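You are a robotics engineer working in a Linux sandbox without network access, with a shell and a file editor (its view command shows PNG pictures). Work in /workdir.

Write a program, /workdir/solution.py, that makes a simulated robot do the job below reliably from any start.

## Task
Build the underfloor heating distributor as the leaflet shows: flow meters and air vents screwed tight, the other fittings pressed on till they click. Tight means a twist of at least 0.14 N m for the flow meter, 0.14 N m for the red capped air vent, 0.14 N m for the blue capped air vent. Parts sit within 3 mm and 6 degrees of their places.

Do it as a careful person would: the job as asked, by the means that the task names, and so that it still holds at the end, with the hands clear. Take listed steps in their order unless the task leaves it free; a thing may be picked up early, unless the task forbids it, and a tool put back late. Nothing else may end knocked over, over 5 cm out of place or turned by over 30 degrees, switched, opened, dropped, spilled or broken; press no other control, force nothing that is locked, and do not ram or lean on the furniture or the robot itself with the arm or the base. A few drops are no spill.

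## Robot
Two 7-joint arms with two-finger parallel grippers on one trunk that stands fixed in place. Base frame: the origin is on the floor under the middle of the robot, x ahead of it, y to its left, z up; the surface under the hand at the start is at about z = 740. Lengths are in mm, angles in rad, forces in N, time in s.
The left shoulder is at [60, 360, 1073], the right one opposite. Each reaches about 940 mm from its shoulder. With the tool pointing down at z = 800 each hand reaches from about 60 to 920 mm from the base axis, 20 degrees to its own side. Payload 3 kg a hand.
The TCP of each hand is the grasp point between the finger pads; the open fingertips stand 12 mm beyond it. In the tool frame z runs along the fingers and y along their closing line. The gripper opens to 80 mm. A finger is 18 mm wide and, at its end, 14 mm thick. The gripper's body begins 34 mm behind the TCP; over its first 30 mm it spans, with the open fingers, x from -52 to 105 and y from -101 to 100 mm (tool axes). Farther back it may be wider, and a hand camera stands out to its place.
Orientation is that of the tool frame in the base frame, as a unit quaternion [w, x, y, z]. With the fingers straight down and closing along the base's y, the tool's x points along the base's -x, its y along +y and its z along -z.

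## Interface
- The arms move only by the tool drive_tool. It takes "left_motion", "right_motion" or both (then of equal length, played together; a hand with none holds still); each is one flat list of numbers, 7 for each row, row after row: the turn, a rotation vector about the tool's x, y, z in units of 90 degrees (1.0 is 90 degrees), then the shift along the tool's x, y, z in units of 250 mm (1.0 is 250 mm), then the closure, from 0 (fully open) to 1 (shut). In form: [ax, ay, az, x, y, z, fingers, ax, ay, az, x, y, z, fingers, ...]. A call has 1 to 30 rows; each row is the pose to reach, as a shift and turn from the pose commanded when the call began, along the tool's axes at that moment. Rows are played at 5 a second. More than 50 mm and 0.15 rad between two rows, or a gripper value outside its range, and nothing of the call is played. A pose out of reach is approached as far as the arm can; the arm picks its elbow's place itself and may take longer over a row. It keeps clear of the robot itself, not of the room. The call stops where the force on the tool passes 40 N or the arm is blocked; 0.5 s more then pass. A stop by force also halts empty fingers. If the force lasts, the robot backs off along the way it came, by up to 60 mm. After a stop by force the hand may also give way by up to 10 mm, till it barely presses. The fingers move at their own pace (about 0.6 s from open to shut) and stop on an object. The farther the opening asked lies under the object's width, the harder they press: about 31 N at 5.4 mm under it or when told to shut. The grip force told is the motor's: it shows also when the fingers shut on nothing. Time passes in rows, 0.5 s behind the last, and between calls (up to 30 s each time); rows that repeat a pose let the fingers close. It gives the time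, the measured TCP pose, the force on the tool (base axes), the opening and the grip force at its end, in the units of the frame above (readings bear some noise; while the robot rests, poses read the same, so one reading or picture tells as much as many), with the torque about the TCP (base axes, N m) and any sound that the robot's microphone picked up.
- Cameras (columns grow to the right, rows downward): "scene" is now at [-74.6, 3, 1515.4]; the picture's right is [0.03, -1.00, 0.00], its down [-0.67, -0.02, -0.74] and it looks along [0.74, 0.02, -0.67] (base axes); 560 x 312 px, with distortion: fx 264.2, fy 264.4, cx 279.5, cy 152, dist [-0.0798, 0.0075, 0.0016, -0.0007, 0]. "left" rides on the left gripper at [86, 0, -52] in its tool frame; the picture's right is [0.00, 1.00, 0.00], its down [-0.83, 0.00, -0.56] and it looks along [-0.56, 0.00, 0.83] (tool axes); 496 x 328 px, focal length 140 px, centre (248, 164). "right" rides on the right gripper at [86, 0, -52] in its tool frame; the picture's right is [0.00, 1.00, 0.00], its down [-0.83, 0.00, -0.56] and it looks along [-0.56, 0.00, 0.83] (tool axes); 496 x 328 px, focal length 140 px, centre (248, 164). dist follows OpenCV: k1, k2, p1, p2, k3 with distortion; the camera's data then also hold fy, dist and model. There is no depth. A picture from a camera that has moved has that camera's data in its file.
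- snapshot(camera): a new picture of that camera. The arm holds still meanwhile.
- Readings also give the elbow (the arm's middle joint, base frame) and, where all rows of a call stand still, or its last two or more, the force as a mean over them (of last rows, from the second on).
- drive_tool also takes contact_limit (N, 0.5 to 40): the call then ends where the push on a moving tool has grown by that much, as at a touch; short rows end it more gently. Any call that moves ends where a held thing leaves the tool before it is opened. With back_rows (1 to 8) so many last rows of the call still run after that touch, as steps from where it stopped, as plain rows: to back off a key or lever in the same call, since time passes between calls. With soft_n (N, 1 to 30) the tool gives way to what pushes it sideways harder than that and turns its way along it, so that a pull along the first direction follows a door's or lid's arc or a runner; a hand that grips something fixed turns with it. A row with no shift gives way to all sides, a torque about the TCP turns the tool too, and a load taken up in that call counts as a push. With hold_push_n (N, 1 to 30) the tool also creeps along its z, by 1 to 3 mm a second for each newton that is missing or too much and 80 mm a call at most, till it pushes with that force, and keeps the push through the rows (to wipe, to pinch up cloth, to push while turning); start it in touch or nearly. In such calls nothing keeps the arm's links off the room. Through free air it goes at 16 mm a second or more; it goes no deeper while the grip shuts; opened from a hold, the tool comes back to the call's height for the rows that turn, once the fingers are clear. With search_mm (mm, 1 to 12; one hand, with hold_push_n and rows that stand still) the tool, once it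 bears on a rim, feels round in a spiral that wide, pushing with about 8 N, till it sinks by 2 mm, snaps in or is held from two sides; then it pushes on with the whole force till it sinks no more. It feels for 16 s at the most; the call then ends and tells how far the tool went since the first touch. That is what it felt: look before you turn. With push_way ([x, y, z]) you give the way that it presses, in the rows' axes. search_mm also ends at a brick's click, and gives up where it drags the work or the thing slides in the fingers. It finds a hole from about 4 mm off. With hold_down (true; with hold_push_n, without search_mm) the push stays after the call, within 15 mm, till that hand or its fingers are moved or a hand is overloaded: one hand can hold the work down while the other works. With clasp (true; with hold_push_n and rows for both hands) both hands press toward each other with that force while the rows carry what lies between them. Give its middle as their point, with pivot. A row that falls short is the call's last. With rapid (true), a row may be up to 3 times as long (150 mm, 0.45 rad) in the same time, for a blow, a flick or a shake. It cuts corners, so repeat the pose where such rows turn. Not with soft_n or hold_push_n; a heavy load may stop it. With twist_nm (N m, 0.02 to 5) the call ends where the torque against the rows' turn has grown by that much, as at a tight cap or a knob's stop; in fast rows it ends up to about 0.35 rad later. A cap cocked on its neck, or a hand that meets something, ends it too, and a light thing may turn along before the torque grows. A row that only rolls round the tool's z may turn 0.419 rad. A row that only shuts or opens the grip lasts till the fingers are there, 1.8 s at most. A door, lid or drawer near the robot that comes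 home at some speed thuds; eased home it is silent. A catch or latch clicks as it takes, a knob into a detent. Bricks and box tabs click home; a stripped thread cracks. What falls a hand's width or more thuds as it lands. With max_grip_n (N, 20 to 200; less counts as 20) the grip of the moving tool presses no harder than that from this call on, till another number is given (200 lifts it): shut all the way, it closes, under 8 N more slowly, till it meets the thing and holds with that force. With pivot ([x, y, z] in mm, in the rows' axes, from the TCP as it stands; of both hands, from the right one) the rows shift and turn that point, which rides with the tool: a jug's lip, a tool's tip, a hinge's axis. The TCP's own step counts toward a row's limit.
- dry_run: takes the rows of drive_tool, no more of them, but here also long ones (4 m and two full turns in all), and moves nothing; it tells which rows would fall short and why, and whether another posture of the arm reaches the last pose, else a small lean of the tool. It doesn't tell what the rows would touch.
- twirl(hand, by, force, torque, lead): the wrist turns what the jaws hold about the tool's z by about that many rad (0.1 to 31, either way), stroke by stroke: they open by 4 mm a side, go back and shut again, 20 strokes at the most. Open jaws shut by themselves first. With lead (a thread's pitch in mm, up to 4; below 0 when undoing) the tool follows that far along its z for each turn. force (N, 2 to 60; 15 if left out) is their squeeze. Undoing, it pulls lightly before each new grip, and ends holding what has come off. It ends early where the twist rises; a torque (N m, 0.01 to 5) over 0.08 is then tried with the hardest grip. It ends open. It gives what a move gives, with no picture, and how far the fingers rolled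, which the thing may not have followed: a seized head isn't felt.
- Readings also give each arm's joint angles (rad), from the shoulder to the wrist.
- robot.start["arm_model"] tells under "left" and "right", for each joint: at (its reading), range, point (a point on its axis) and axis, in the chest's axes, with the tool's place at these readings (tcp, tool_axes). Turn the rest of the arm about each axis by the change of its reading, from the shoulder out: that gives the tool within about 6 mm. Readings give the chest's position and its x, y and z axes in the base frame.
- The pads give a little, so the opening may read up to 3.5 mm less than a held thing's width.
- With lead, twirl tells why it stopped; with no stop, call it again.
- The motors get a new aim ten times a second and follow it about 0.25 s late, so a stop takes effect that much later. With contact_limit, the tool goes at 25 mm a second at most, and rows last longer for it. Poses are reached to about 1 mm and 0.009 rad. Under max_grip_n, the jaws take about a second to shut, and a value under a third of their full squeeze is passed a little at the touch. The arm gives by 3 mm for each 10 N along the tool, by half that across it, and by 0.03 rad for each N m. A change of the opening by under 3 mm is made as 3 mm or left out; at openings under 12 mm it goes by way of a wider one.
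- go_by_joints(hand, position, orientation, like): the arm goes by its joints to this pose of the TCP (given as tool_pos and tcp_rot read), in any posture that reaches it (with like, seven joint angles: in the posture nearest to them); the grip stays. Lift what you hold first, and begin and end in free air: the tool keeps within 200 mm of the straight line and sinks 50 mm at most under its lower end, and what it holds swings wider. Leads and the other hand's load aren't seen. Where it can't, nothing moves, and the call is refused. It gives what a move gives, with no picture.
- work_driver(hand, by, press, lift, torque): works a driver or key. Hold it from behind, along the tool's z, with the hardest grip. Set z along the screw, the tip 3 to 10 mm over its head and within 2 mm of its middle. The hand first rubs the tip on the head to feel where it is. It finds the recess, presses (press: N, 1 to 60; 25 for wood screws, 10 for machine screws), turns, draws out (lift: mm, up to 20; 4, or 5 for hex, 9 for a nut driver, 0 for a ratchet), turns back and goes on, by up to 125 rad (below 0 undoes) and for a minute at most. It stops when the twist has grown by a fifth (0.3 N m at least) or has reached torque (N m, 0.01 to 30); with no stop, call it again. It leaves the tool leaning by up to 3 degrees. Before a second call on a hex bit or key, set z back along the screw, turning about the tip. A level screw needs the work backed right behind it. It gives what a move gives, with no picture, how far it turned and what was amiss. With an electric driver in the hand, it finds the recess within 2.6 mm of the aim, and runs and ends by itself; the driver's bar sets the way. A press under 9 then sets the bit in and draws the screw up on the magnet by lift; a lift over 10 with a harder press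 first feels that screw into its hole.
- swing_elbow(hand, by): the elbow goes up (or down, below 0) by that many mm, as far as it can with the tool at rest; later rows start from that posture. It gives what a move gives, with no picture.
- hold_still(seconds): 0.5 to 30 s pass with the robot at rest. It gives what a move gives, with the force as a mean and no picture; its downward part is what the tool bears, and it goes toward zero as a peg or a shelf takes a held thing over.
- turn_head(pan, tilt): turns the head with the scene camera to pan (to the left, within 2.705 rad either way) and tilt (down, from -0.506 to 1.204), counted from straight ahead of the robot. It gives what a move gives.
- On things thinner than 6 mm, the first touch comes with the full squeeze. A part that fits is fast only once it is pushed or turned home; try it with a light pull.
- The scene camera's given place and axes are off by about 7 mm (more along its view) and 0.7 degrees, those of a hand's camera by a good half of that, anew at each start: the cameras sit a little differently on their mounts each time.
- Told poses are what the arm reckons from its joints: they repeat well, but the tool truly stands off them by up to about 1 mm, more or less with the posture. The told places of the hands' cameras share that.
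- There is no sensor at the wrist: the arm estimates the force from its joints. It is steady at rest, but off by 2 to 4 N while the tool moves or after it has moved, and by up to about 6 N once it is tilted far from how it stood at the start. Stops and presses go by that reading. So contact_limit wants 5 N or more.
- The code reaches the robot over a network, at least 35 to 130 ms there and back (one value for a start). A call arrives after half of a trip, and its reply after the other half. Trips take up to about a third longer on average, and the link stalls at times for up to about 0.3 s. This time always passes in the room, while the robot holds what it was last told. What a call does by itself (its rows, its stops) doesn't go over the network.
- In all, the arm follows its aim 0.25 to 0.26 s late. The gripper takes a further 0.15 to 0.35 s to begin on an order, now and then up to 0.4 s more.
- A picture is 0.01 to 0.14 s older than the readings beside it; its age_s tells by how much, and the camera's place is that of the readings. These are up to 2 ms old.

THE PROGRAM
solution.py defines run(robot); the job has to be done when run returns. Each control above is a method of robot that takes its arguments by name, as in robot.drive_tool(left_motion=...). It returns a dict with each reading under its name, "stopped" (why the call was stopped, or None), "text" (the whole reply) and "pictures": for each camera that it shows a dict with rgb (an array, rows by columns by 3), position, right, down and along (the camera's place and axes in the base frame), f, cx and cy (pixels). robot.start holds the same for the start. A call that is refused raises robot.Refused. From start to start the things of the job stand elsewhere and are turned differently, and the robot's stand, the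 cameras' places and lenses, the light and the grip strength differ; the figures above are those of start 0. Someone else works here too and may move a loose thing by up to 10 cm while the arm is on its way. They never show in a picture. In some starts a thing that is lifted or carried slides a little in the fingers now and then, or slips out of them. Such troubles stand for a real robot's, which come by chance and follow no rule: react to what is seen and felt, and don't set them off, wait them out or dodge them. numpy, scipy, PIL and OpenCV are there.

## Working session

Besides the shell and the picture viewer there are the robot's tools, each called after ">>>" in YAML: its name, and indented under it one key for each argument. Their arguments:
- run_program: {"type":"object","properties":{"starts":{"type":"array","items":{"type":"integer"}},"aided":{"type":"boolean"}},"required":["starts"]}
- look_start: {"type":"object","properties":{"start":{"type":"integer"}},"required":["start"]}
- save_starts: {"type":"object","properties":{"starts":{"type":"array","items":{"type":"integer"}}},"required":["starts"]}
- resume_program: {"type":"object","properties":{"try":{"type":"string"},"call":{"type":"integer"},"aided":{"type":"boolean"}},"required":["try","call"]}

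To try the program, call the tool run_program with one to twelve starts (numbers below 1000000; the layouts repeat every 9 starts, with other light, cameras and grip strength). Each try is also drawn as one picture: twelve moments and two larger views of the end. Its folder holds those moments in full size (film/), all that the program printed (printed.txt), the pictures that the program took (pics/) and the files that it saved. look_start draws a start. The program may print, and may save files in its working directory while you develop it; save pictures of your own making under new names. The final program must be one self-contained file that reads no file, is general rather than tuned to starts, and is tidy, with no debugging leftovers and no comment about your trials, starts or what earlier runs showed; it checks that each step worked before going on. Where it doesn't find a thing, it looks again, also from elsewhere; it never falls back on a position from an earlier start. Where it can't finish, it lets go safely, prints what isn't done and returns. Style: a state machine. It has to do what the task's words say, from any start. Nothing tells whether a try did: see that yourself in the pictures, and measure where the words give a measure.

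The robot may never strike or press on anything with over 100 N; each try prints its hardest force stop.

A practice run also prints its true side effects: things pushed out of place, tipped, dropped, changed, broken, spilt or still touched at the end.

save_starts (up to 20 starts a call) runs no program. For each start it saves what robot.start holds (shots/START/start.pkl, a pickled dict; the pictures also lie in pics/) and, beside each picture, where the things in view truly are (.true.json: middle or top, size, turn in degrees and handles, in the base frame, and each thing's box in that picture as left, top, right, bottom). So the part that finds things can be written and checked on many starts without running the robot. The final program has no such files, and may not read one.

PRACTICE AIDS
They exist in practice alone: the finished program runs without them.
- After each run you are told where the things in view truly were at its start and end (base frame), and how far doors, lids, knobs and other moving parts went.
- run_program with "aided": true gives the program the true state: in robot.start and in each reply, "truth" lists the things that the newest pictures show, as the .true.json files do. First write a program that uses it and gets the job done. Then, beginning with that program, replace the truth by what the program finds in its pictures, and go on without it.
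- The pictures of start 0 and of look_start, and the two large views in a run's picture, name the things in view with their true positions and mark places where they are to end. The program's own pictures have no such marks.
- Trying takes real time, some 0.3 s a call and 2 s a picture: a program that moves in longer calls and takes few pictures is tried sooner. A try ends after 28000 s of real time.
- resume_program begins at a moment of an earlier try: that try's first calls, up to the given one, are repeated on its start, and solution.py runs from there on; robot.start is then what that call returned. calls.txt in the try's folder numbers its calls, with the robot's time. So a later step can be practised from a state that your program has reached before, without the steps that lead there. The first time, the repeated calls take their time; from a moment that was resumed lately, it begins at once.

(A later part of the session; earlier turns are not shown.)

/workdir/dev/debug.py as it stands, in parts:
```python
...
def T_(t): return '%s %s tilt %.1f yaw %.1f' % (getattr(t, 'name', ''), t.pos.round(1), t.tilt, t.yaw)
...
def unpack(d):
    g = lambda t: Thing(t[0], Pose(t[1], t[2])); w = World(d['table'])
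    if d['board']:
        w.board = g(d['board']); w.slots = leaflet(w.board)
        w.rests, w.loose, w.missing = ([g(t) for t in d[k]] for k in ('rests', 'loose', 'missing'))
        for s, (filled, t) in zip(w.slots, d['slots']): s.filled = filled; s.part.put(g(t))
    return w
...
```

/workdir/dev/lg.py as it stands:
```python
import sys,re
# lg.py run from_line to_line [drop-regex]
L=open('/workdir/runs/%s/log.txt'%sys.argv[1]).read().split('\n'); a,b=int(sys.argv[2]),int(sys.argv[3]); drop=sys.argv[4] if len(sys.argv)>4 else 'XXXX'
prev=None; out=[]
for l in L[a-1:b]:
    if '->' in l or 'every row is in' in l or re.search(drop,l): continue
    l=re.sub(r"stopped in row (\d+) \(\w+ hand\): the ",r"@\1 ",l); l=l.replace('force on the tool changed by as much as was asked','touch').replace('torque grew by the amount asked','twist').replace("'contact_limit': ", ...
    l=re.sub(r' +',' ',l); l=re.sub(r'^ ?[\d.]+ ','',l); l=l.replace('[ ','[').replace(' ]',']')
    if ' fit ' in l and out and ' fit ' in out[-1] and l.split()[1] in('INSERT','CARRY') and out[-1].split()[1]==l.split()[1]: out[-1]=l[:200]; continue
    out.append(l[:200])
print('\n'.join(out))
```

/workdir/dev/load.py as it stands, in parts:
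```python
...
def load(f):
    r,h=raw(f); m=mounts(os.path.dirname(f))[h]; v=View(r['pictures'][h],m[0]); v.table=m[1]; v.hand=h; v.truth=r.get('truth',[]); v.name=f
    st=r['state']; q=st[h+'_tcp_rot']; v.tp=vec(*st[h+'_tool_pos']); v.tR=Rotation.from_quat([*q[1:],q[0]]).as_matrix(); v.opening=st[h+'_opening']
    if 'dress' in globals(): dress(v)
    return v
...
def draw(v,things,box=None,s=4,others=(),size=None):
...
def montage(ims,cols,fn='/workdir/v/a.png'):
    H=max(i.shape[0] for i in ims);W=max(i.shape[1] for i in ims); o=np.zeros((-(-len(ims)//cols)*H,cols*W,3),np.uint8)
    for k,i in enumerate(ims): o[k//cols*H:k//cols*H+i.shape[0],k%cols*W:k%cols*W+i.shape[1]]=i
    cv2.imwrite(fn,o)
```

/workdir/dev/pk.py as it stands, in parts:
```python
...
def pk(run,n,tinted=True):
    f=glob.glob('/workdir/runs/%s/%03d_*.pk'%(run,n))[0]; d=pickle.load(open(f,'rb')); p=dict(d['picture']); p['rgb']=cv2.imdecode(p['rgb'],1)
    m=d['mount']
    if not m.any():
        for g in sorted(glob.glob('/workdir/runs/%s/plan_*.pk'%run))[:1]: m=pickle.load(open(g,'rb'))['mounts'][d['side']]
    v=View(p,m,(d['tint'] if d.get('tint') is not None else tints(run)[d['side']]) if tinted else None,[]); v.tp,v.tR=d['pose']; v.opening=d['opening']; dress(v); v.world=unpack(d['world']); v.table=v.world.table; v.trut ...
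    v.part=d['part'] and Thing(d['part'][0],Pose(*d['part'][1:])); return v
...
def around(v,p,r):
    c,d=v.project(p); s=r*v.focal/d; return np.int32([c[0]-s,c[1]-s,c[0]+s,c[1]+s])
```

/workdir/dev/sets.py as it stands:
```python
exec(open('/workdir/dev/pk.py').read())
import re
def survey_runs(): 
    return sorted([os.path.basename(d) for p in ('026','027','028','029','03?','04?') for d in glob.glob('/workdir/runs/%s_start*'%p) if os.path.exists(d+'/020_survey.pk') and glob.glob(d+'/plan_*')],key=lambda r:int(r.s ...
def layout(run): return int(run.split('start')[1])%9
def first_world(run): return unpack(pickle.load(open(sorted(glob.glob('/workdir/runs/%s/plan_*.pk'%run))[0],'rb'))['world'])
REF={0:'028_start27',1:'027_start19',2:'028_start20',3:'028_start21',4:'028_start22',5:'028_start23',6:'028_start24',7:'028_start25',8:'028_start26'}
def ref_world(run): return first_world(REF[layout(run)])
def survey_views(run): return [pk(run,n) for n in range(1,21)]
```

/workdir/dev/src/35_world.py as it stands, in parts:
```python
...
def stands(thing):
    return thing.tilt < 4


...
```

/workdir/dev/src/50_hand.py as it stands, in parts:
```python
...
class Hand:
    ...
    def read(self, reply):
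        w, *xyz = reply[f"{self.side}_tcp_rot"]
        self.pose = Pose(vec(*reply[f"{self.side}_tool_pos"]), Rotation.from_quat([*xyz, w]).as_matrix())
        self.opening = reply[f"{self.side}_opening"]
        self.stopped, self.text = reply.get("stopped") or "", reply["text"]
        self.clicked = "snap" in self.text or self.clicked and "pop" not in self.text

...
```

```bash
cd /workdir/dev; cat ../runs/030_start34/printed.txt; grep -n "TROUBLE" ../runs/030_start34/log.txt; n=$(grep -n TROUBLE ../runs/030_start34/log.txt | head -1 | cut -d: -f1); python3 lg.py 030_start34 $((n-14)) $((n+150)) "FIND +fit|dry_run" | cut -c1-190
```

```text
CARRY: the flow meter slipped out of the fingers
CARRY: the actuator slipped out of the fingers
INSERT: the actuator does not sit in the fingers as it was taken
Giving up: no way to take the actuator to its place.
Not fitted: actuator, blue vent, red vent, red thermometer, blue thermometer, red wheel, blue wheel.
robot 1032 s, real 1263 s, 464 calls, 109 pictures
368:  415.6 c205 CARRY    TROUBLE
649:  905.2 c395 CARRY    TROUBLE
758:  987.4 c441 INSERT   TROUBLE
c199 AIM look 67 flow meter [581.0, 215.0] z740.0 tilt 0 yaw -82.0
c199 AIM fit red bar [805.3 -25.8 807.6] tilt 0.0 yaw 0.0 moved [-1.1 -0.5 0.] n 223 share 0.86 2
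c200 PICK drive r 14 [582.8 215.7 825.] [45.2 15. -0.2] o 29.1 F [-2.1, -0.2, -1.8] Tz 0.14 
c201 PICK look 68 flow meter [581.0, 215.0] z740.0 tilt 0 yaw -82.0
c201 PICK fit flow meter [581.8 215.3 739.6] tilt 0.0 yaw 135.5 moved [-0.4 0.4 0.] n 123 share 0.71 1
c202 PICK drive r 6 {cl8.0} [581.5 214.7 780.8] [45.7 15. 0.] o 29.1 F [-1.0, -0.8, -0.7] Tz 0.17 
c203 PICK look 69 flow meter [581.0, 215.0] z740.0 tilt 0 yaw -82.0
c203 PICK fit flow meter [581.2 214.9 739.6] tilt 0.0 yaw 135.5 moved [-0.6 -0.5 0.] n 126 share 0.73 1
c203 PICK fit flow meter [581.6 215.2 739.6] tilt 0.0 yaw 135.5 moved [-0.2 -0.2 0.] n 249 share 0.75 2
c204 PICK drive r 2 {g200} [581.6 214.6 780.8] [45.7 15. 0.] o 14.3 F [-1.0, -1.0, -0.7] Tz 0.17 
c204 PICK hold [10.3 -0. 39.9] planned [9.8 -0. 40.2]
c205 CARRY drive r 23 [621. -74.1 826.2] [45.2 15. -0.] o 0.0 F [-2.4, -0.8, -2.1] Tz 0.27 ['@14 held thing left the tool']
c205 CARRY TROUBLE
c206 RECOVER drive r 2 [621.2 -74.1 826.6] [45.2 15. -0.] o 29.1 F [-2.1, -1.1, -1.9] Tz 0.28 
c207 RECOVER drive r 4 [621.2 -74.1 826.6] [45.2 15. -0.] o 29.1 F [-1.9, -1.5, -2.0] Tz 0.3 
c208 FIND drive r 7 [600.6 -184.1 908.6] [54.9 5.4 0.2] o 79.9 F [-1.6, -0.6, -1.5] Tz 0.14 
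c209 FIND look 70 flow meter [605.0, -24.0] z740.0 tilt 0 yaw -89.0
c210 FIND drive r 12 [551.3 -73.3 909.9] [0.2 4.9 -0.2] o 79.9 F [-2.3, -0.9, -0.2] Tz 0.06 
c211 FIND look 71 flow meter [605.0, -24.0] z740.0 tilt 0 yaw -89.0
c212 FIND drive r 10 [591.8 -30.2 909.1] [-45.3 0.1 0.] o 79.9 F [-2.3, -1.1, -0.6] Tz 0.21 
c213 FIND look 72 flow meter [605.0, -24.0] z740.0 tilt 0 yaw -89.0
c214 PLAN MOVE right flow meter [605.9 -23.5 739.6] tilt 0.0 yaw -93.3 pick [605.2 -24.1 781.][41.7 15. 0.] place [805.8 -73.9 881.][45. 15. 0.] slot score 7.3 joints [0.391, 0.433, 0.176, 1
c215 AIM drive r 18 [774.1 -41.9 880.3] [45.2 14.9 0.2] o 59.8 F [-2.5, -2.4, 0.1] Tz 0.35 
c216 AIM look 73 flow meter [605.0, -24.0] z740.0 tilt 0 yaw -89.0
c217 AIM drive r 5 [805.7 -74.5 885.] [45.1 14.9 0.2] o 59.8 F [-1.3, 0.2, -1.3] Tz 0.17 
c218 AIM look 74 flow meter [605.0, -24.0] z740.0 tilt 0 yaw -89.0
c218 AIM fit red bar [805.4 -25.5 807.6] tilt 0.0 yaw 0.0 moved [-1. -0.2 0.] n 225 share 0.84 2
c219 PICK drive r 11 [605. -22.6 824.9] [41.7 15.2 -0.4] o 28.9 F [-1.8, -1.2, -1.7] Tz 0.19 
c220 PICK look 75 flow meter [605.0, -24.0] z740.0 tilt 0 yaw -89.0
c220 PICK fit flow meter [606.1 -23.3 739.6] tilt 0.0 yaw -93.3 moved [0.2 0.3 0.] n 123 share 0.83 1
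c221 PICK drive r 6 {cl8.0} [605.4 -24.3 780.4] [41.6 14.8 0.] o 28.9 F [-1.4, -0.8, -1.9] Tz 0.2 
c222 PICK look 76 flow meter [605.0, -24.0] z740.0 tilt 0 yaw -89.0
c222 PICK fit flow meter [605.1 -23.6 739.6] tilt 0.0 yaw -93.3 moved [-1. -0.4 0.] n 125 share 0.73 1
c222 PICK fit flow meter [605.7 -23.3 739.6] tilt 0.0 yaw -93.3 moved [-0.4 -0.1 0.] n 248 share 0.76 2
c223 PICK drive r 2 {g200} [605.4 -24.2 780.2] [41.6 14.8 0.] o 14.1 F [-1.8, -1.1, -1.8] Tz 0.13 
c223 PICK hold [9.6 -0. 39.5] planned [9.8 -0. 40.2]
c224 CARRY drive r 15 [804.6 -74. 910.9] [45.2 14.8 -0.2] o 14.1 F [-2.4, -1.0, -2.4] Tz -0.02 
c225 INSERT drive r 15 {cl8.0} [805.7 -73.9 885.5] [45. 14.8 0.2] o 14.1 F [-1.7, -0.8, -1.5] Tz 0.14 ['@14 touch']
c225 INSERT rise 5.3 off [0.9 0.1] tries 16
c226 SCREW drive r 9 {tw0.44} [805.3 -73.7 885.3] [-15.4 14.9 0.1] o 14.1 F [0.1, -2.2, 2.0] Tz 0.08 
c227 SCREW drive r 19 [806.1 -74.2 883.5] [105.7 15.1 0.1] o 24.1 F [-0.5, -0.6, -1.9] Tz 0.13 
c228 SCREW drive r 3 {g200} [806.3 -72.1 885.5] [104.9 14.7 0.6] o 13.9 F [-2.5, 1.1, -1.2] Tz 0.18 
c229 SCREW drive r 18 {tw0.44} [807.4 -74.6 885.1] [-15.4 15. 0.5] o 13.9 F [0.2, 2.6, -1.1] Tz 0.22 
c230 SCREW drive r 19 [806. -74.7 884.] [105.4 15. 0.2] o 24.0 F [-0.9, -1.2, -1.3] Tz 0.07 
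c231 SCREW drive r 3 {g200} [806.5 -73. 884.3] [104.7 14.9 0.3] o 13.9 F [-3.9, -0.6, -1.4] Tz 0.24 
c232 SCREW drive r 18 {tw0.44} [807. -74.1 883.4] [-15.2 14.9 -0.1] o 13.9 F [-2.2, -0.7, -1.3] Tz 0.3 
c233 SCREW drive r 19 [805.5 -73.8 884.3] [105.1 15.1 -0.2] o 24.0 F [-1.2, -1.2, -1.9] Tz 0.12 
c234 SCREW drive r 3 {g200} [806.7 -74.2 884.5] [105. 14.8 0.3] o 13.9 F [-3.4, -1.2, 1.6] Tz -0.01 
c235 SCREW drive r 18 {tw0.44} [805.7 -73.8 883.7] [-14.9 14.9 -0.1] o 13.9 F [-2.2, -2.4, 2.2] Tz 0.37 
c236 SCREW drive r 19 [806.4 -73.7 882.] [105.7 15.4 0.1] o 24.0 F [-1.2, -1.2, -1.5] Tz 0.19 
c237 SCREW drive r 3 {g200} [806. -73.1 884.3] [104.5 14.4 0.3] o 13.9 F [-1.7, -0.3, -0.8] Tz 0.21 
c238 SCREW drive r 18 {tw0.44} [806.8 -74. 883.6] [-15.5 14.5 0.] o 13.9 F [-1.5, -3.3, 2.5] Tz 0.17 
c239 SCREW drive r 19 [806.1 -72.1 881.7] [105.2 15. -0.1] o 24.0 F [-1.3, -1.7, -1.8] Tz 0.1 
c240 SCREW drive r 3 {g200} [807. -74.7 882.3] [105. 14.7 0.5] o 13.9 F [-1.4, -1.0, -2.6] Tz 0.22 
c241 SCREW drive r 18 {tw0.44} [804.3 -73.8 881.6] [-15. 15.1 0.5] o 13.9 F [-0.4, 0.8, -1.9] Tz 0.1 
c242 SCREW drive r 19 [807.3 -74.1 882.3] [104.9 15.3 0.3] o 24.0 F [-1.9, -0.9, -1.6] Tz 0.12 
c243 SCREW drive r 3 {g200} [806.1 -73.9 882.3] [105.4 14.7 0.4] o 13.9 F [-3.2, -1.8, -0.9] Tz 0.02 
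c244 SCREW drive r 18 {tw0.44} [805.9 -72.8 881.9] [-14.7 14.8 0.1] o 13.9 F [-2.4, -1.3, -0.9] Tz 0.16 
c245 SCREW drive r 19 [805.4 -73.4 881.2] [105.3 15.1 -0.1] o 24.0 F [-1.5, -0.7, -0.7] Tz 0.24 
c246 SCREW drive r 3 {g200} [806.7 -74.8 880.5] [105.1 14.5 0.1] o 13.9 F [-2.3, -1.2, -1.1] Tz 0.23 
c247 SCREW drive r 18 {tw0.44} [804.3 -72. 879.9] [-15.3 14.4 -0.2] o 13.9 F [-6.7, -1.2, -0.3] Tz 0.32 
c248 SCREW drive r 19 [806.7 -74. 880.8] [105.2 15. 0.] o 24.0 F [-1.1, -0.3, -0.6] Tz 0.12 
c249 SCREW drive r 3 {g200} [807. -74.3 879.8] [104.8 15.1 0.6] o 13.9 F [-1.4, -1.4, -0.6] Tz 0.32 
c250 SCREW drive r 18 {tw0.44} [804.5 -73.7 879.1] [-15.4 15.3 0.3] o 13.9 F [-2.6, -2.5, 0.0] Tz 0.37 
c251 SCREW drive r 19 [806.2 -73.7 881.4] [105.6 15. -0.2] o 24.0 F [-0.5, -0.5, -1.5] Tz 0.24 
c252 SCREW drive r 3 {g200} [806.6 -73.7 879.1] [104.7 14.6 0.7] o 13.9 F [-2.2, -1.1, -1.2] Tz 0.31 
c253 SCREW drive r 18 {tw0.22} [806.1 -74.2 878.7] [45.5 15.2 0.3] o 14.3 F [-3.0, -0.5, -1.2] Tz 0.11 ['@11 twist']
c254 SCREW drive r 10 [806.4 -74. 879.4] [105.1 14.6 0.4] o 24.1 F [-0.5, -1.4, -1.7] Tz 0.13 
c255 SCREW drive r 3 {g200} [805.9 -73.9 881.1] [105. 15.1 0.3] o 14.3 F [-1.2, -1.2, -2.2] Tz 0.24 
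c256 SCREW drive r 18 {tw0.22} [806.4 -74.3 881.1] [101.3 15.1 0.3] o 14.5 F [-3.7, -2.6, -0.7] Tz 0.02 ['@2 twist']
c257 SCREW drive r 2 [806.2 -73.2 880.2] [105.4 14.6 0.3] o 23.3 F [-1.1, -1.3, -1.9] Tz 0.07 
c258 SCREW drive r 3 {g200} [806.6 -74.2 879.8] [105.5 15.1 0.2] o 14.3 F [-4.0, -2.1, -1.3] Tz 0.28 
c259 SCREW drive r 18 {tw0.22} [806.4 -74.6 879.7] [96.2 15.1 -0.1] o 14.5 F [-0.6, -1.7, -0.8] Tz 0.15 ['@2 twist']
c259 SCREW rise -0.5
c260 RELEASE drive r 2 [806.4 -74.5 879.7] [96.7 15. -0.1] o 23.5 F [-1.0, -1.3, -1.1] Tz 0.24 
c261 RELEASE drive r 5 [806.3 -74.8 929.7] [96.7 15. -0.1] o 23.5 F [-0.8, -1.1, -2.4] Tz 0.2 
c262 CHECK look 77 flow meter [806.0, -74.0] z840.0 tilt 0 yaw -85.0
c262 CHECK fit flow meter [805.4 -73.5 840.6] tilt 0.0 yaw 0.0 moved [0. 0. 1.] n 120 share 0.52 1
c263 PLAN drive r 19 [449.6 -480.1 949.6] [-0.1 0.1 0.] o 79.9 F [-0.4, -1.1, -0.7] Tz 0.12 
c264 PLAN MOVE left flow meter [785.7 197.6 739.6] tilt 0.0 yaw 8.1 pick [785. 199.2 785.6][-66.9 30. -0.] place [805.2 -24.1 885.6][-45. 30. 0.] slot score 5.4 joints [0.129, -0.243, -0.445
c265 AIM drive l 21 [773.8 -55.3 886.2] [-45.2 29.9 0.2] o 59.7 F [1.4, 1.0, 1.3] Tz -0.23 
c266 AIM look 78 flow meter [785.0, 198.0] z740.0 tilt 0 yaw -87.0
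c267 AIM drive l 5 [805. -23.6 921.4] [-44.5 30.1 -0.2] o 59.7 F [0.2, 0.4, 0.6] Tz -0.24 
c268 AIM look 79 flow meter [785.0, 198.0] z740.0 tilt 0 yaw -87.0
c268 AIM fit red bar [806.8 -25.5 807.6] tilt 0.0 yaw 0.0 moved [0.4 -0.2 0.] n 230 share 0.88 2
c269 PICK drive l 13 [786.1 198.4 829.9] [-67.3 30.1 0.3] o 28.6 F [-0.2, 0.0, 0.1] Tz 0.0 
c270 PICK look 80 flow meter [785.0, 198.0] z740.0 tilt 0 yaw -87.0
c270 PICK fit flow meter [785.4 198. 739.6] tilt 0.0 yaw 8.1 moved [-0.2 0.4 0.] n 125 share 0.79 1
c271 PICK drive l 6 {cl8.0} [784.3 200.1 786.] [-66.7 29.8 -0.2] o 28.6 F [1.3, 0.2, 0.4] Tz -0.01 
c272 PICK look 81 flow meter [785.0, 198.0] z740.0 tilt 0 yaw -87.0
c272 PICK fit flow meter [785.9 197.9 739.6] tilt 0.0 yaw 8.1 moved [0.4 -0.1 0.] n 129 share 0.64 1
c272 PICK fit flow meter [785.6 197.9 739.6] tilt 0.0 yaw 8.1 moved [0.2 -0.1 0.] n 254 share 0.72 2
c273 PICK drive l 2 {g200} [784.4 200.2 786.] [-66.6 29.8 -0.2] o 13.9 F [1.0, 0.1, 0.3] Tz 0.0 
c273 PICK hold [20.8 -0. 41.5] planned [21.5 0. 40.7]
c274 CARRY drive l 29 [804.2 -23.9 912.4] [-44.9 29.9 -0.1] o 13.9 F [0.2, -0.5, 1.0] Tz -0.18 
c275 INSERT drive l 14 {cl8.0} [805. -24. 891.4] [-44.9 30. -0.1] o 13.9 F [-1.1, 1.3, 1.8] Tz -0.24 ['@11 touch']
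c275 INSERT rise 5.4 off [0. -0.3] tries 16
c276 SCREW drive l 7 {tw0.44} [806.7 -22.6 891.5] [-89.9 29.9 -0.3] o 13.9 F [-5.0, -0.1, 3.6] Tz 0.02 
c277 SCREW drive l 17 [804.9 -27.1 889.5] [15.2 30.1 -0.] o 24.0 F [3.7, 2.6, 1.5] Tz -0.38 
c278 SCREW drive l 3 {g200} [804. -26.1 891.1] [14.8 30.1 -0.1] o 14.3 F [3.1, 3.7, 1.5] Tz -0.46 
c279 SCREW drive l 16 {tw0.44} [805.7 -23.8 890.6] [-72.8 30.3 -0.] o 14.3 F [-1.4, 0.7, 1.6] Tz 0.14 ['@14 twist']
c280 SCREW drive l 14 [804.1 -26.8 890.3] [15.5 30. -0.5] o 23.3 F [1.9, 0.8, -0.1] Tz -0.39 
c281 SCREW drive l 3 {g200} [804.6 -26.3 890.2] [15.1 30.1 0.1] o 14.3 F [1.4, 0.4, 1.0] Tz -0.33 
c282 SCREW drive l 16 {tw0.44} [806.9 -24.4 889.5] [-89.9 30.4 0.1] o 14.3 F [-1.0, 0.2, 0.6] Tz -0.04 
c283 SCREW drive l 17 [804.7 -26.6 890.9] [14.9 30. 0.1] o 23.3 F [1.8, 2.4, 0.9] Tz -0.32 
c284 SCREW drive l 3 {g200} [804.7 -26.4 889.6] [15.2 30. 0.2] o 13.9 F [1.2, 2.7, 1.1] Tz -0.33 
c285 SCREW drive l 16 {tw0.44} [806.4 -23.2 889.5] [-90. 30.2 0.2] o 13.9 F [0.3, 0.2, 3.4] Tz 0.07 ['@16 twist']
c286 SCREW drive l 17 [804.4 -26.8 889.6] [15.6 30. 0.1] o 24.0 F [0.0, 0.2, -0.4] Tz -0.34 
c287 SCREW drive l 3 {g200} [804. -26.5 889.1] [14.9 29.9 -0.3] o 14.1 F [-1.2, 0.7, -0.7] Tz -0.36 
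c288 SCREW drive l 16 {tw0.44} [806.5 -22.7 888.3] [-90.5 30.1 -0.3] o 14.1 F [-1.5, 0.9, 2.3] Tz 0.07 
c289 SCREW drive l 17 [804.9 -27. 889.8] [15.5 30.5 0.1] o 24.1 F [2.1, 0.0, 2.5] Tz -0.28 
c290 SCREW drive l 3 {g200} [803.2 -26.7 887.5] [14.9 29.9 -0.2] o 13.9 F [1.2, -0.1, 2.4] Tz -0.24 
c291 SCREW drive l 16 {tw0.44} [807. -21.8 887.4] [-89.9 30. -0.5] o 13.9 F [-5.2, 3.0, 2.3] Tz -0.05 
c292 SCREW drive l 16 [804.5 -27. 888.5] [15.1 30.1 -0.2] o 24.0 F [2.0, 2.3, 0.7] Tz -0.39 
c293 SCREW drive l 3 {g200} [804.9 -26. 887.9] [15.4 30.2 -0.1] o 14.3 F [1.9, 3.2, 0.9] Tz -0.47 
c294 SCREW drive l 16 {tw0.44} [805.7 -24.4 887.7] [-54.7 30.2 -0.6] o 14.3 F [-0.7, 0.2, 1.4] Tz -0.11 ['@12 twist']
c295 SCREW drive l 12 [804.2 -27.1 887.7] [15.3 29.8 -0.1] o 23.3 F [0.8, -0.2, 1.1] Tz -0.27 
c296 SCREW drive l 3 {g200} [804.1 -26.5 888.1] [15. 30.3 0.1] o 14.1 F [0.6, -0.8, 0.0] Tz -0.26 
c297 SCREW drive l 16 {tw0.44} [806.5 -22.6 887.6] [-89.9 30.3 -0.2] o 14.1 F [-3.9, 1.7, 2.2] Tz -0.08 
c298 SCREW drive l 16 [804.8 -27.2 887.8] [15.4 30.5 -0.6] o 24.1 F [0.3, 1.8, 0.1] Tz -0.41 
c299 SCREW drive l 3 {g200} [803.7 -26. 886.8] [14.9 29.7 0.3] o 14.1 F [-0.7, 4.1, 0.1] Tz -0.35 
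c300 SCREW drive l 16 {tw0.44} [806.4 -23.1 886.1] [-90. 30.2 0.2] o 14.1 F [-4.3, 1.9, 1.9] Tz -0.09 
c301 SCREW drive l 16 [805.4 -27.6 887.4] [15.1 30.4 -0.1] o 24.1 F [-0.8, 0.7, -0.2] Tz -0.4 
c302 SCREW drive l 3 {g200} [804.9 -26.2 886.6] [15. 29.9 0.] o 14.1 F [0.0, 1.0, 1.4] Tz -0.34 
c303 SCREW drive l 16 {tw0.44} [806.5 -23.5 886.1] [-90. 30. -0.2] o 14.1 F [-3.4, 1.4, 1.1] Tz -0.03 
c304 SCREW drive l 16 [804.6 -27. 885.9] [15.1 30.3 -0.] o 24.1 F [-0.3, 0.0, 0.5] Tz -0.31 
c305 SCREW drive l 3 {g200} [804.5 -26.2 885.6] [15.2 30.4 0.] o 14.3 F [-0.6, 1.8, 0.9] Tz -0.32 
c306 SCREW drive l 16 {tw0.44} [806.7 -23.5 885.2] [-89.9 30.6 -0.5] o 14.3 F [-4.2, 1.0, 4.0] Tz 0.04 
c307 SCREW drive l 17 [803.9 -27.4 886.1] [15.5 30.1 -0.5] o 24.1 F [-0.4, 0.6, 1.1] Tz -0.37 
c308 SCREW drive l 3 {g200} [804.9 -26.2 885.7] [15.4 30.1 -0.4] o 14.1 F [-0.6, 1.3, 0.8] Tz -0.35 
c309 SCREW drive l 16 {tw0.22} [804.5 -25.4 885.6] [-21.7 30. -0.2] o 14.3 F [1.9, 0.9, 0.7] Tz -0.48 ['@7 twist']
c310 SCREW drive l 7 [803.8 -27.1 886.1] [15.4 30.1 -0.4] o 24.1 F [0.8, 0.2, 0.5] Tz -0.27 
c311 SCREW drive l 3 {g200} [805. -25.7 885.4] [15.2 29.8 0.1] o 13.9 F [-0.4, 0.0, 1.8] Tz -0.31 
c312 SCREW drive l 16 {tw0.22} [804.6 -26.1 885.5] [0.7 30.1 0.] o 14.3 F [-1.5, 1.8, 0.9] Tz -0.59 ['@3 twist']
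c313 SCREW drive l 4 [803.7 -25.7 885.8] [15.4 29.8 -0.3] o 23.3 F [1.7, 0.6, 1.9] Tz -0.25 
```

```bash
cd /workdir/dev; python3 lg.py 030_start34 636 800 "FIND +fit|dry_run|FIND +drive" | cut -c1-170
```

```text
c389 AIM fit blue bar [710.2 -24.9 779.6] tilt 0.0 yaw 0.0 moved [-0.2 0.1 0.] n 223 share 0.53 2
c390 PICK drive r 10 [731.6 -239.6 823.5] [51.7 0.2 -0.1] o 53.6 F [0.0, 0.4, -1.3] Tz 0.32 
c391 PICK look 95 valve actuator [732.0, -239.0] z740.0 tilt 0 yaw -126.0
c391 PICK fit actuator [731. -239.6 739.6] tilt 0.0 yaw -158.3 moved [-0.2 0.2 0.] n 105 share 0.97 1
c392 PICK drive r 7 {cl8.0} [730.8 -239.6 775.6] [51.7 -0.2 0.4] o 53.6 F [-0.3, -1.0, -0.4] Tz 0.29 
c393 PICK look 96 valve actuator [732.0, -239.0] z740.0 tilt 0 yaw -126.0
c393 PICK fit actuator [731.1 -239.9 739.6] tilt 0.0 yaw -158.3 moved [0.1 -0.3 0.] n 95 share 0.96 1
c393 PICK fit actuator [731. -239.8 739.6] tilt 0.0 yaw -158.3 moved [0. -0.2 0.] n 200 share 0.95 2
c394 PICK drive r 2 {g200} [730.6 -239.7 775.2] [51.7 -0.2 0.4] o 38.4 F [-0.3, -1.1, -0.4] Tz 0.31 
c394 PICK hold [-0.3 0. 35.6] planned [0. 0. 35.5]
c395 CARRY drive r 20 [654.1 -239.9 840.2] [50.2 -0.2 0.1] o 0.0 F [-2.5, -0.6, -0.4] Tz 0.25 ['@7 held thing left the tool']
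c395 CARRY TROUBLE
c396 RECOVER drive r 2 [654.2 -239.4 840.3] [50.3 -0.2 0.1] o 53.0 F [-2.2, -0.1, -0.3] Tz 0.25 
c397 RECOVER drive r 4 [654.2 -239.4 840.3] [50.3 -0.2 0.1] o 53.0 F [-1.9, -0.3, -0.2] Tz 0.26 
c399 FIND look 97
c401 FIND look 98
c403 FIND look 99
c404 PLAN MOVE right actuator [583.1 -264.3 739.6] tilt 0.0 yaw -165.4 pick [583.1 -264.3 775.1][44.6 -0. -0.] place [710.4 -73.1 847.1][45. -0. 0.] slot score 7.6 joints
c405 AIM drive r 17 [680. -41.6 855.1] [44.9 0.1 0.1] o 60.0 F [-1.2, 0.2, -1.4] Tz 0.38 
c406 AIM look 100 valve actuator [584.0, -264.0] z740.0 tilt 0 yaw -122.0
c407 AIM drive r 5 [710.5 -73.7 891.1] [44.8 0.1 0.1] o 60.0 F [-0.9, -2.3, -1.3] Tz 0.27 
c408 AIM look 101 valve actuator [584.0, -264.0] z740.0 tilt 0 yaw -122.0
c408 AIM fit blue bar [710.2 -24.8 779.6] tilt 0.0 yaw 0.0 moved [-0.2 0.3 0.] n 223 share 0.61 2
c409 PICK drive r 12 [583.1 -263.7 823.8] [44.8 0.3 0.] o 53.0 F [-1.8, -1.1, -0.9] Tz 0.3 
c410 PICK look 102 valve actuator [584.0, -264.0] z740.0 tilt 0 yaw -122.0
c410 PICK fit actuator [582.5 -264.7 739.6] tilt 0.0 yaw -165.4 moved [-0.5 -0.4 0.] n 105 share 0.92 1
c411 PICK drive r 7 {cl8.0} [582. -265.1 774.7] [44.3 -0.2 -0.3] o 53.0 F [-0.7, -0.3, 1.1] Tz 0.35 
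c412 PICK look 103 valve actuator [584.0, -264.0] z740.0 tilt 0 yaw -122.0
c412 PICK fit actuator [583.5 -264.2 739.6] tilt 0.0 yaw -165.4 moved [1. 0.6 0.] n 95 share 0.82 1
c412 PICK fit actuator [583.1 -264.4 739.6] tilt 0.0 yaw -165.4 moved [0.6 0.3 0.] n 200 share 0.85 2
c413 PICK drive r 2 {g200} [581.7 -264.9 774.7] [44.3 -0.5 -0.] o 38.4 F [-0.6, -0.6, 0.5] Tz 0.38 
c413 PICK hold [-1.6 -0. 35.1] planned [0. -0. 35.5]
c414 CARRY drive r 16 [708.8 -73.9 911.3] [45. -0.3 -0.1] o 37.4 F [-0.7, 1.0, -1.6] Tz 0.0 
c415 INSERT drive r 17 {cl8.0} [709.8 -73.6 858.3] [45. -0.5 0.2] o 37.6 F [-1.3, -0.4, 0.9] Tz 0.18 ['@11 touch']
c415 INSERT rise 11.6 off [0.5 0.1] tries 16
c416 INSERT drive r 3 {cl8} [709.5 -73.6 859.5] [45. -0.4 0.3] o 37.6 F [-1.3, -0.3, -1.0] Tz 0.03 
c417 INSERT drive r 13 {cl8.0} [710.4 -73.1 858.1] [45.2 -0.9 -0.1] o 37.6 F [0.0, -0.2, 0.3] Tz 0.1 ['@8 touch']
c417 INSERT rise 11.4 off [1.1 0.6] tries 15
c418 INSERT drive r 3 {cl8} [710.7 -73.6 860.1] [45.2 -0.8 -0.2] o 37.6 F [-1.2, 0.0, -0.7] Tz 0.23 
c419 INSERT drive r 13 {cl8.0} [710. -72.7 858.2] [45. -0.1 -0.1] o 37.6 F [-0.7, -0.8, 0.2] Tz 0.14 ['@8 touch']
c419 INSERT rise 11.5 off [0.7 1.] tries 14
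c420 INSERT drive r 3 {cl8} [710.1 -72.7 860.] [45. -0.1 -0.1] o 37.6 F [-1.3, -0.8, -1.1] Tz 0.21 
c421 INSERT drive r 13 {cl8.0} [709.6 -72.9 858.1] [45.1 -0.3 0.1] o 37.6 F [1.5, -1.2, 0.1] Tz 0.19 ['@8 touch']
c421 INSERT rise 11.4 off [0.3 0.8] tries 13
c422 INSERT drive r 3 {cl8} [709.4 -72.8 859.3] [45.1 -0.3 0.1] o 37.4 F [1.7, -1.2, -1.3] Tz 0.33 
c423 INSERT drive r 13 {cl8.0} [708.3 -73.4 858.7] [45. -0.6 -0.4] o 37.4 F [0.2, -1.7, 0.7] Tz 0.31 ['@8 touch']
c423 INSERT rise 12.0 off [-1. 0.3] tries 12
c424 INSERT drive r 3 {cl8} [707.9 -73.8 860.1] [45. -0.6 -0.4] o 37.6 F [2.5, -1.2, -1.3] Tz 0.37 
c425 INSERT drive r 13 {cl8.0} [708.4 -73.9 858.5] [44.9 -0.7 0.3] o 37.4 F [-0.7, -1.2, 1.9] Tz 0.25 ['@9 touch']
c425 INSERT rise 11.8 off [-0.9 -0.2] tries 11
c426 INSERT drive r 3 {cl8} [708.2 -74.1 859.5] [45. -0.5 0.3] o 37.6 F [2.3, 0.0, -3.1] Tz 0.26 
c427 INSERT drive r 13 {cl8.0} [709.9 -74.6 858.5] [45. -1. -0.1] o 37.4 F [-2.9, -0.8, 1.0] Tz 0.26 ['@8 touch']
c427 INSERT rise 11.8 off [0.6 -0.9] tries 10
c428 INSERT drive r 3 {cl8} [709.5 -74.6 859.9] [45. -0.9 -0.] o 37.4 F [-1.7, -0.5, -2.4] Tz 0.28 
c429 INSERT drive r 13 {cl8.0} [710.8 -73.9 858.1] [45.1 -0.1 0.1] o 37.4 F [-2.9, 1.1, -1.3] Tz 0.26 ['@7 touch']
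c429 INSERT rise 11.4 off [1.5 -0.2] tries 9
c430 INSERT drive r 3 {cl8} [710.9 -74.1 859.] [45.1 -0.2 0.2] o 37.4 F [-4.5, 2.6, -2.7] Tz 0.25 
c431 INSERT drive r 13 {cl8.0} [711.9 -73.3 858.] [45. -0.6 -0.1] o 37.4 F [-2.4, -0.6, -1.7] Tz 0.26 ['@8 touch']
c431 INSERT rise 11.3 off [2.6 0.4] tries 8
c432 INSERT drive r 3 {cl8} [711.9 -72.7 859.2] [45. -0.7 0.1] o 37.4 F [-3.8, 0.3, -3.1] Tz 0.22 
c433 INSERT drive r 13 {cl8.0} [711.2 -71. 857.9] [45. -0.5 -0.] o 37.4 F [-1.9, -0.6, -0.2] Tz 0.33 ['@8 touch']
c433 INSERT rise 11.2 off [1.9 2.7] tries 7
c434 INSERT drive r 3 {cl8} [710.7 -71.3 859.9] [45. -0.5 -0.] o 37.4 F [-1.7, -0.2, -1.5] Tz 0.12 
c435 INSERT drive r 13 {cl8.0} [709.5 -71.2 857.9] [45. -0.2 -0.4] o 37.4 F [1.6, -0.8, -1.6] Tz 0.25 ['@8 touch']
c435 INSERT rise 11.2 off [0.2 2.5] tries 6
c436 INSERT drive r 3 {cl8} [709. -71.5 859.4] [45. -0.2 -0.4] o 37.4 F [1.8, -1.4, -3.8] Tz 0.11 
c437 INSERT drive r 13 {cl8.0} [708.2 -72.3 858.6] [44.9 -0.7 -0.3] o 37.4 F [2.1, -0.2, -0.4] Tz 0.37 ['@8 touch']
c437 INSERT rise 11.9 off [-1.1 1.4] tries 5
c438 INSERT drive r 3 {cl8} [707.8 -72.2 859.6] [44.8 -0.6 -0.4] o 37.4 F [4.9, -0.8, -3.2] Tz 0.17 
c439 INSERT drive r 13 {cl8.0} [707.1 -73.5 859.2] [44.7 -0.6 0.] o 37.4 F [0.9, -0.4, 0.7] Tz 0.11 ['@8 touch']
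c439 INSERT rise 12.5 off [-2.2 0.2] tries 4
c440 INSERT drive r 3 {cl8} [707. -73.9 859.6] [45.3 -0.3 0.2] o 37.4 F [5.3, -1.7, -3.3] Tz 0.17 
c441 INSERT drive r 13 {cl8.0} [706.1 -73.9 859.4] [44.7 -0.7 -0.3] o 37.4 F [2.3, -0.7, 1.0] Tz 0.16 ['@8 touch']
c441 INSERT rise 12.7 off [-3.2 -0.2] tries 3
c441 INSERT TROUBLE
c442 RECOVER drive r 3 {cl8} [705.8 -74.3 859.7] [44.7 -0.7 -0.1] o 37.6 F [5.4, 0.3, -3.7] Tz 0.33 
c443 RECOVER drive r 16 [579.4 -264.5 786.5] [44.2 -0.8 0.2] o 37.4 F [-1.9, -0.9, -2.6] Tz 0.21 
c444 RECOVER drive r 8 {cl8.0} [582.8 -265.6 786.2] [44.8 -0.6 -0.1] o 37.4 F [-2.2, -1.6, -2.1] Tz 0.36 ['@4 touch']
c445 RECOVER drive r 2 [582.9 -265.5 786.1] [44.8 -0.6 -0.1] o 53.4 F [-2.4, -1.5, -1.3] Tz 0.36 
c446 RECOVER drive r 4 [582.5 -265.7 824.1] [44.8 -0.6 -0.1] o 53.4 F [-2.1, -1.2, -0.5] Tz 0.24 
c447 RECOVER look 104 valve actuator [585.0, -264.0] z740.0 tilt 0 yaw -125.0
c447 RECOVER fit actuator [584.6 -264.3 739.6] tilt 0.0 yaw -165.2 moved [0.8 0.4 0.] n 105 share 0.91 1
c448 PLAN MOVE right actuator [584.6 -264.3 739.6] tilt 0.0 yaw -165.2 pick [584.6 -264.3 775.1][14.8 0. 0.] place [710.4 -73.1 847.1][45. -0. 0.] slot score 7.4 joints [
c449 AIM drive r 10 [679.7 -41.5 887.8] [44.7 -0.2 0.4] o 60.4 F [-1.7, -0.6, -0.2] Tz 0.19 
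c450 AIM look 105 valve actuator [585.0, -264.0] z740.0 tilt 0 yaw -125.0
c451 AIM drive r 5 [710.7 -73.4 891.5] [45.3 0.1 -0.] o 60.4 F [-2.0, -0.1, -2.3] Tz 0.1 
c452 AIM look 106 valve actuator [585.0, -264.0] z740.0 tilt 0 yaw -125.0
c452 AIM fit blue bar [709.4 -23.2 779.6] tilt 0.0 yaw 0.0 moved [-1. 1.9 0.] n 220 share 0.53 2
c453 PICK drive r 12 [583.5 -264.2 823.3] [14.8 0. 0.1] o 53.4 F [-2.1, -1.2, -0.7] Tz 0.17 
c454 PICK look 107 valve actuator [585.0, -264.0] z740.0 tilt 0 yaw -125.0
c454 PICK fit actuator [585.2 -263. 739.6] tilt 0.0 yaw -165.2 moved [0.7 1.3 0.] n 105 share 0.90 1
c455 PICK drive r 7 {cl8.0} [585.7 -262.7 775.4] [14.8 0.1 0.1] o 53.4 F [-0.5, -1.0, 0.4] Tz 0.24 
c456 PICK look 108 valve actuator [585.0, -264.0] z740.0 tilt 0 yaw -125.0
c456 PICK fit actuator [584.6 -263.8 739.6] tilt 0.0 yaw -165.2 moved [-0.6 -0.8 0.] n 94 share 0.73 1
c456 PICK fit actuator [585.1 -263.4 739.6] tilt 0.0 yaw -165.2 moved [-0.1 -0.4 0.] n 199 share 0.80 2
c457 PICK drive r 2 {g200} [585.7 -262.5 775.4] [14.8 -0. -0.3] o 38.4 F [-0.7, -1.4, 0.0] Tz 0.3 
c457 PICK hold [0.8 -0. 35.8] planned [-0. -0. 35.5]
c458 CARRY drive r 16 [711.2 -72.1 912.9] [44.8 0.2 -0.2] o 38.4 F [-0.6, -1.0, -1.8] Tz 0.05 
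c459 INSERT drive r 17 {cl8.0} [710. -71. 848.8] [45. -0.2 -0.2] o 38.4 F [-0.9, -3.5, 0.5] Tz 0.26 ['@17 touch']
c459 INSERT rise 1.4 off [-0. -0.4] tries 16
c460 PRESS drive r 17 {cl28} [709.9 -71.6 847.6] [45. 0. -0.3] o 38.2 F [-2.0, -3.6, 1.2] Tz 0.24 ['heard: snap', '@12 touch']
c460 PRESS rise 0.2
c461 RELEASE drive r 2 [709.9 -71.7 847.5] [45. -0. -0.1] o 48.3 F [-1.6, -0.5, -0.2] Tz 0.26 
c462 RELEASE drive r 5 [709.7 -69.7 891.1] [45. -0.2 0.2] o 48.3 F [-1.2, -0.6, -0.1] Tz 0.18 
c463 CHECK look 109 valve actuator [710.0, -24.0] z812.0 tilt 0 yaw -102.0 valve actuator [710.0, -72.0] z812.0 tilt 0 yaw -94.0
c463 CHECK fit actuator [709.4 -71.2 812.1] tilt 0.0 yaw 0.0 moved [0. 0. 0.5] n 91 share 0.43 1
```

```bash
cd /workdir/dev; cat o0.txt o1.txt | cut -c1-200; cat t35.py; ls ../runs/030_start34/plan* | tail -2
```

```text
026_start0 board 0.8 0.80 missing [] bad [] max 2.3 low ['0.70 blue bar', '0.74 red bar'] 20s
026_start1 board 1.8 0.79 missing [] bad [] max 2.5 low ['0.61 blue bar', '0.68 red bar'] 30s
026_start2 board 1.8 0.74 missing [] bad [] max 2.6 low ['0.55 blue bar', '0.70 blue thermometer'] 43s
026_start3 board 0.6 0.76 missing [] bad [] max 1.6 low ['0.62 blue bar', '0.71 red bar'] 19s
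026_start4 board 0.8 0.82 missing [] bad [] max 1.5 low ['0.66 blue bar', '0.78 red bar'] 19s
027_start11 board 1.7 0.78 missing [] bad [] max 2.5 low ['0.62 blue bar', '0.74 red bar'] 19s
029_start0 board 0.8 0.82 missing [] bad [] max 2.2 low ['0.72 blue bar', '0.73 red bar'] 20s
029_start1 board 2.1 0.80 missing [] bad [] max 2.6 low ['0.61 blue bar', '0.69 red bar'] 19s
029_start2 board 1.9 0.75 missing [] bad [] max 2.6 low ['0.54 blue bar', '0.70 red bar'] 43s
029_start3 board 0.6 0.75 missing [] bad [] max 1.2 low ['0.61 blue bar', '0.71 red bar'] 30s
029_start4 board 0.8 0.82 missing [] bad [] max 1.4 low ['0.67 blue bar', '0.75 red bar'] 19s
027_start12 board 2.6 0.79 missing [] bad [] max 3.6 low ['0.66 blue bar', '0.75 red bar'] 19s
__name__='x'; exec(open('t34.py').read())
seed,count=int(sys.argv[1]),int(sys.argv[2]); rng=np.random.default_rng(seed)
N=[x for x in pickle.load(open('nominal.pk','rb'))]
def inside(t,pts,d=0.5):
    q=np.float32((pts-t.pos)@t.rot); return ((np.einsum('sfk,nk->nsf',t.shape.normals,q)-t.shape.levels).max(2)<-d).any()
def fall(w,part,goal):
    k=kind_of(part); others=[t for t in w.things if t is not part]
    for _ in range(200):
        d=flat(goal-part.pos) if goal[0]<620 or part.pos[0]<620 else vec(-200,0,0); L=np.linalg.norm(d); p=flat(part.pos)+d/L*min(L,rng.exponential(45))+flat(rng.normal(size=2)*32)
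        tilt=rng.choice(k.rests[1:],p=[.6,.2,.2] if len(k.rests)>2 else [1.]); across=0 if k.round else 90
        f=lying_at(part,p+w.table*UP,tilt,across)[0]; f=f.turned(turn('z',rng.uniform(0,360)),p)
        q=(p-w.board.pos)@w.board.rot
        if abs(q[0])<92 and abs(q[1])<119: f=f.shifted(12.1*UP)
        t=Thing(part.name,f); pts=t.place(t.shape.frame)
        if not any(inside(o,pts) for o in others if apart(o.middle,p)<o.shape.radius+40): return t
res=[]
for n in range(count):
    lay,d,i,goal,is_slot=N[rng.integers(len(N))]; w=unpack(d); part=w.loose[i]
    if part.name in BARS: continue
    f=fall(w,part,goal); part.put(f); start=(pack(w),i); B=builder(w); steps=[]; t0=time.process_time(); ok=False; desc=T_(part)+' rel %s'%((part.middle-w.board.pos)[:2].round())
    for k in range(30):
        try: B.plan()
        except Hopeless: break
        m=B.move
        if m.slot: w.loose.remove(m.part); m.slot.filled=True; steps.append('.'); continue
        m.part.put(m.place@m.grip.inverse()); steps.append('%s%s%d'%(m.side[0],('' if m.part is part else '*')+('R' if m.rough else ''),round(m.part.tilt))); m.part.put(toppled(m.part,w.table))
        if stands(part): ok=True; break
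    print('OK ' if ok else 'BAD',lay,sum(s.filled for s in w.slots),desc,steps,'%.0fs'%(time.process_time()-t0),flush=True)
    if not ok: res.append(start); pickle.dump(res,open('bad%d.pk'%seed,'wb'))
../runs/030_start34/plan_0447.pk
../runs/030_start34/plan_0463.pk
```

```bash
cd /workdir/dev; cat t34.py t36.py t37.py | head -90; cat > t43.py <<'E'
__name__='x'; exec(open('t34.py').read())
d=pickle.load(open('/workdir/runs/030_start34/plan_0463.pk','rb')); w=unpack(d['world'])
print(T_(w.board)); 
for t in w.loose: print(T_(t),t.middle,t.rot[:,2])
v=[pk('030_start34',n) for n in (97,98,99)]
t=[t for t in w.loose if not stands(t)][0]
montage([draw(x,[t],around(x,t.middle,110),others=w.things,size=400) for x in v],3)
E
python3 t43.py
```

```text
# build the list of (world state, move) along the nominal plan of each layout
exec(open('sets.py').read())
def pack(w):
    f = lambda t: (t.name, t.pos, t.rot)
    return dict(table=w.table, board=w.board and f(w.board), rests=[f(t) for t in w.rests], loose=[f(t) for t in w.loose],
                missing=[f(t) for t in w.missing], slots=[(s.filled, f(s.part)) for s in w.slots])
class FakeHand:
    def __init__(s,side): s.side=side; s.pose=Pose(vec(450,480*SIGN[side],950),DOWN)
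    def first_miss(s,p): return None
    def travel(s,*a): pass
def builder(w):
    B=Builder.__new__(Builder); B.world=w; B.hands={s:FakeHand(s) for s in SIGN}; B.hand=None; B.slot_tries=B.all_tries=0; B.failed=[]; B.misses=[]; B.move=None; return B
if __name__=='__main__':
    out=[]
    for lay,run in REF.items():
        w=first_world(run); B=builder(w); line=[]; t0=time.process_time()
        for k in range(40):
            try: st=B.plan()
            except Hopeless as e: line.append('HOPELESS %s'%e); break
            if st is State.END: break
            m=B.move; out.append((lay,pack(w),w.loose.index(m.part),m.place.pos,bool(m.slot)))
            if m.slot: w.loose.remove(m.part); m.slot.filled=True; B.slot_tries=0
            else: m.part.put(m.place@m.grip.inverse()); line.append('%d:%s'%(k,m.part.name))
        print(lay,k,'moves; aside',line,'%.0fs'%(time.process_time()-t0),flush=True)
    pickle.dump(out,open('nominal.pk','wb'))
__name__='x'; exec(open('t34.py').read())
def plan_view(w,part,extra=()):
    c=part.middle[:2].round().astype(int); R=130; H=np.zeros((2*R,2*R),np.float32); im=np.zeros((2*R,2*R,3),np.uint8)
    T=w.terrain(part); T.shortfall(np.zeros((1,3)),0); g=T.grids[0]; i,j=c-T.CORNER
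    H=np.maximum(g[i-R:i+R,j-R:j+R]-w.table,0); im=cv2.applyColorMap(np.uint8(np.clip(H*2,0,255)),cv2.COLORMAP_VIRIDIS)
    T=Terrain([part]); T.shortfall(np.zeros((1,3)),0); m=T.grids[0][i-R:i+R,j-R:j+R]>0; im[m]=im[m]//2+np.uint8([0,0,127])
    im=np.ascontiguousarray(im[::-1,::-1]); cv2.putText(im,'%s %d'%(part.name,part.tilt),(3,14),0,.45,(255,255,255)); cv2.rectangle(im,(0,0),(2*R-1,2*R-1),(255,255,255)); return im
if len(sys.argv)>1 and sys.argv[1].endswith('.pk'):
    ims=[]
    for f in sys.argv[1:]:
        for d,i in pickle.load(open(f,'rb')): w=unpack(d); ims.append(plan_view(w,w.loose[i]))
    montage(ims,5)
exec(open('pk.py').read())
import re
ims=[]
for run in ('029_start1','029_start28','029_start0','029_start2','029_start3','029_start4'):
    L=open('/workdir/runs/%s/log.txt'%run).read().split('\n'); n=0
    for l in L:
        m=re.search(r'look (\d+)',l)
        if m: n=int(m.group(1))
        if 'FOUND' in l and 'wheel' in l and 'tilt 0.0' not in l:
            mid=vec(*map(float,re.search(r'middle \[([^\]]*)\]',l).group(1).split()))
            # nearest of the following views
            best=None
            for k in range(n-2,n+4):
                try: v=pk(run,k)
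                except Exception: continue
                p,d=v.project(mid)
                if v.within(p,20) and d>20 and (best is None or d<best[0]): best=(d,v,k)
            if best:
                im=draw(best[1],[],around(best[1],mid,40),size=200); cv2.putText(im,'%s:%d %s'%(run[9:],best[2],re.search(r'tilt (\S+)',l).group(1)),(2,12),0,0.45,(255,255,255)); ims.append(im)
montage(ims,6)
board [758.4 -24.7 739.6] tilt 0.0 yaw 0.0
red wheel [ 824.1 -424.9  739.6] tilt 0.0 yaw -47.2 [ 824.15 -424.92  751.19] [0. 0. 1.]
blue wheel [770.  412.5 739.6] tilt 0.0 yaw -25.3 [770.04 412.49 751.19] [0. 0. 1.]
red thermometer [781.6 316.8 739.6] tilt 0.0 yaw -167.1 [781.61 316.79 750.79] [0. 0. 1.]
blue thermometer [ 776.8 -329.6  739.6] tilt 0.0 yaw -0.4 [ 776.82 -329.6   750.79] [0. 0. 1.]
blue vent [ 662.7 -227.   739.6] tilt 0.0 yaw -117.6 [ 662.66 -226.98  763.84] [0. 0. 1.]
red vent [741.4 243.  739.6] tilt 0.0 yaw 19.2 [741.44 243.01 763.84] [0. 0. 1.]
actuator [ 721.1 -173.7  770.6] tilt 135.3 yaw -164.3 [ 705.67 -182.61  752.58] [-0.61 -0.35 -0.71]
```

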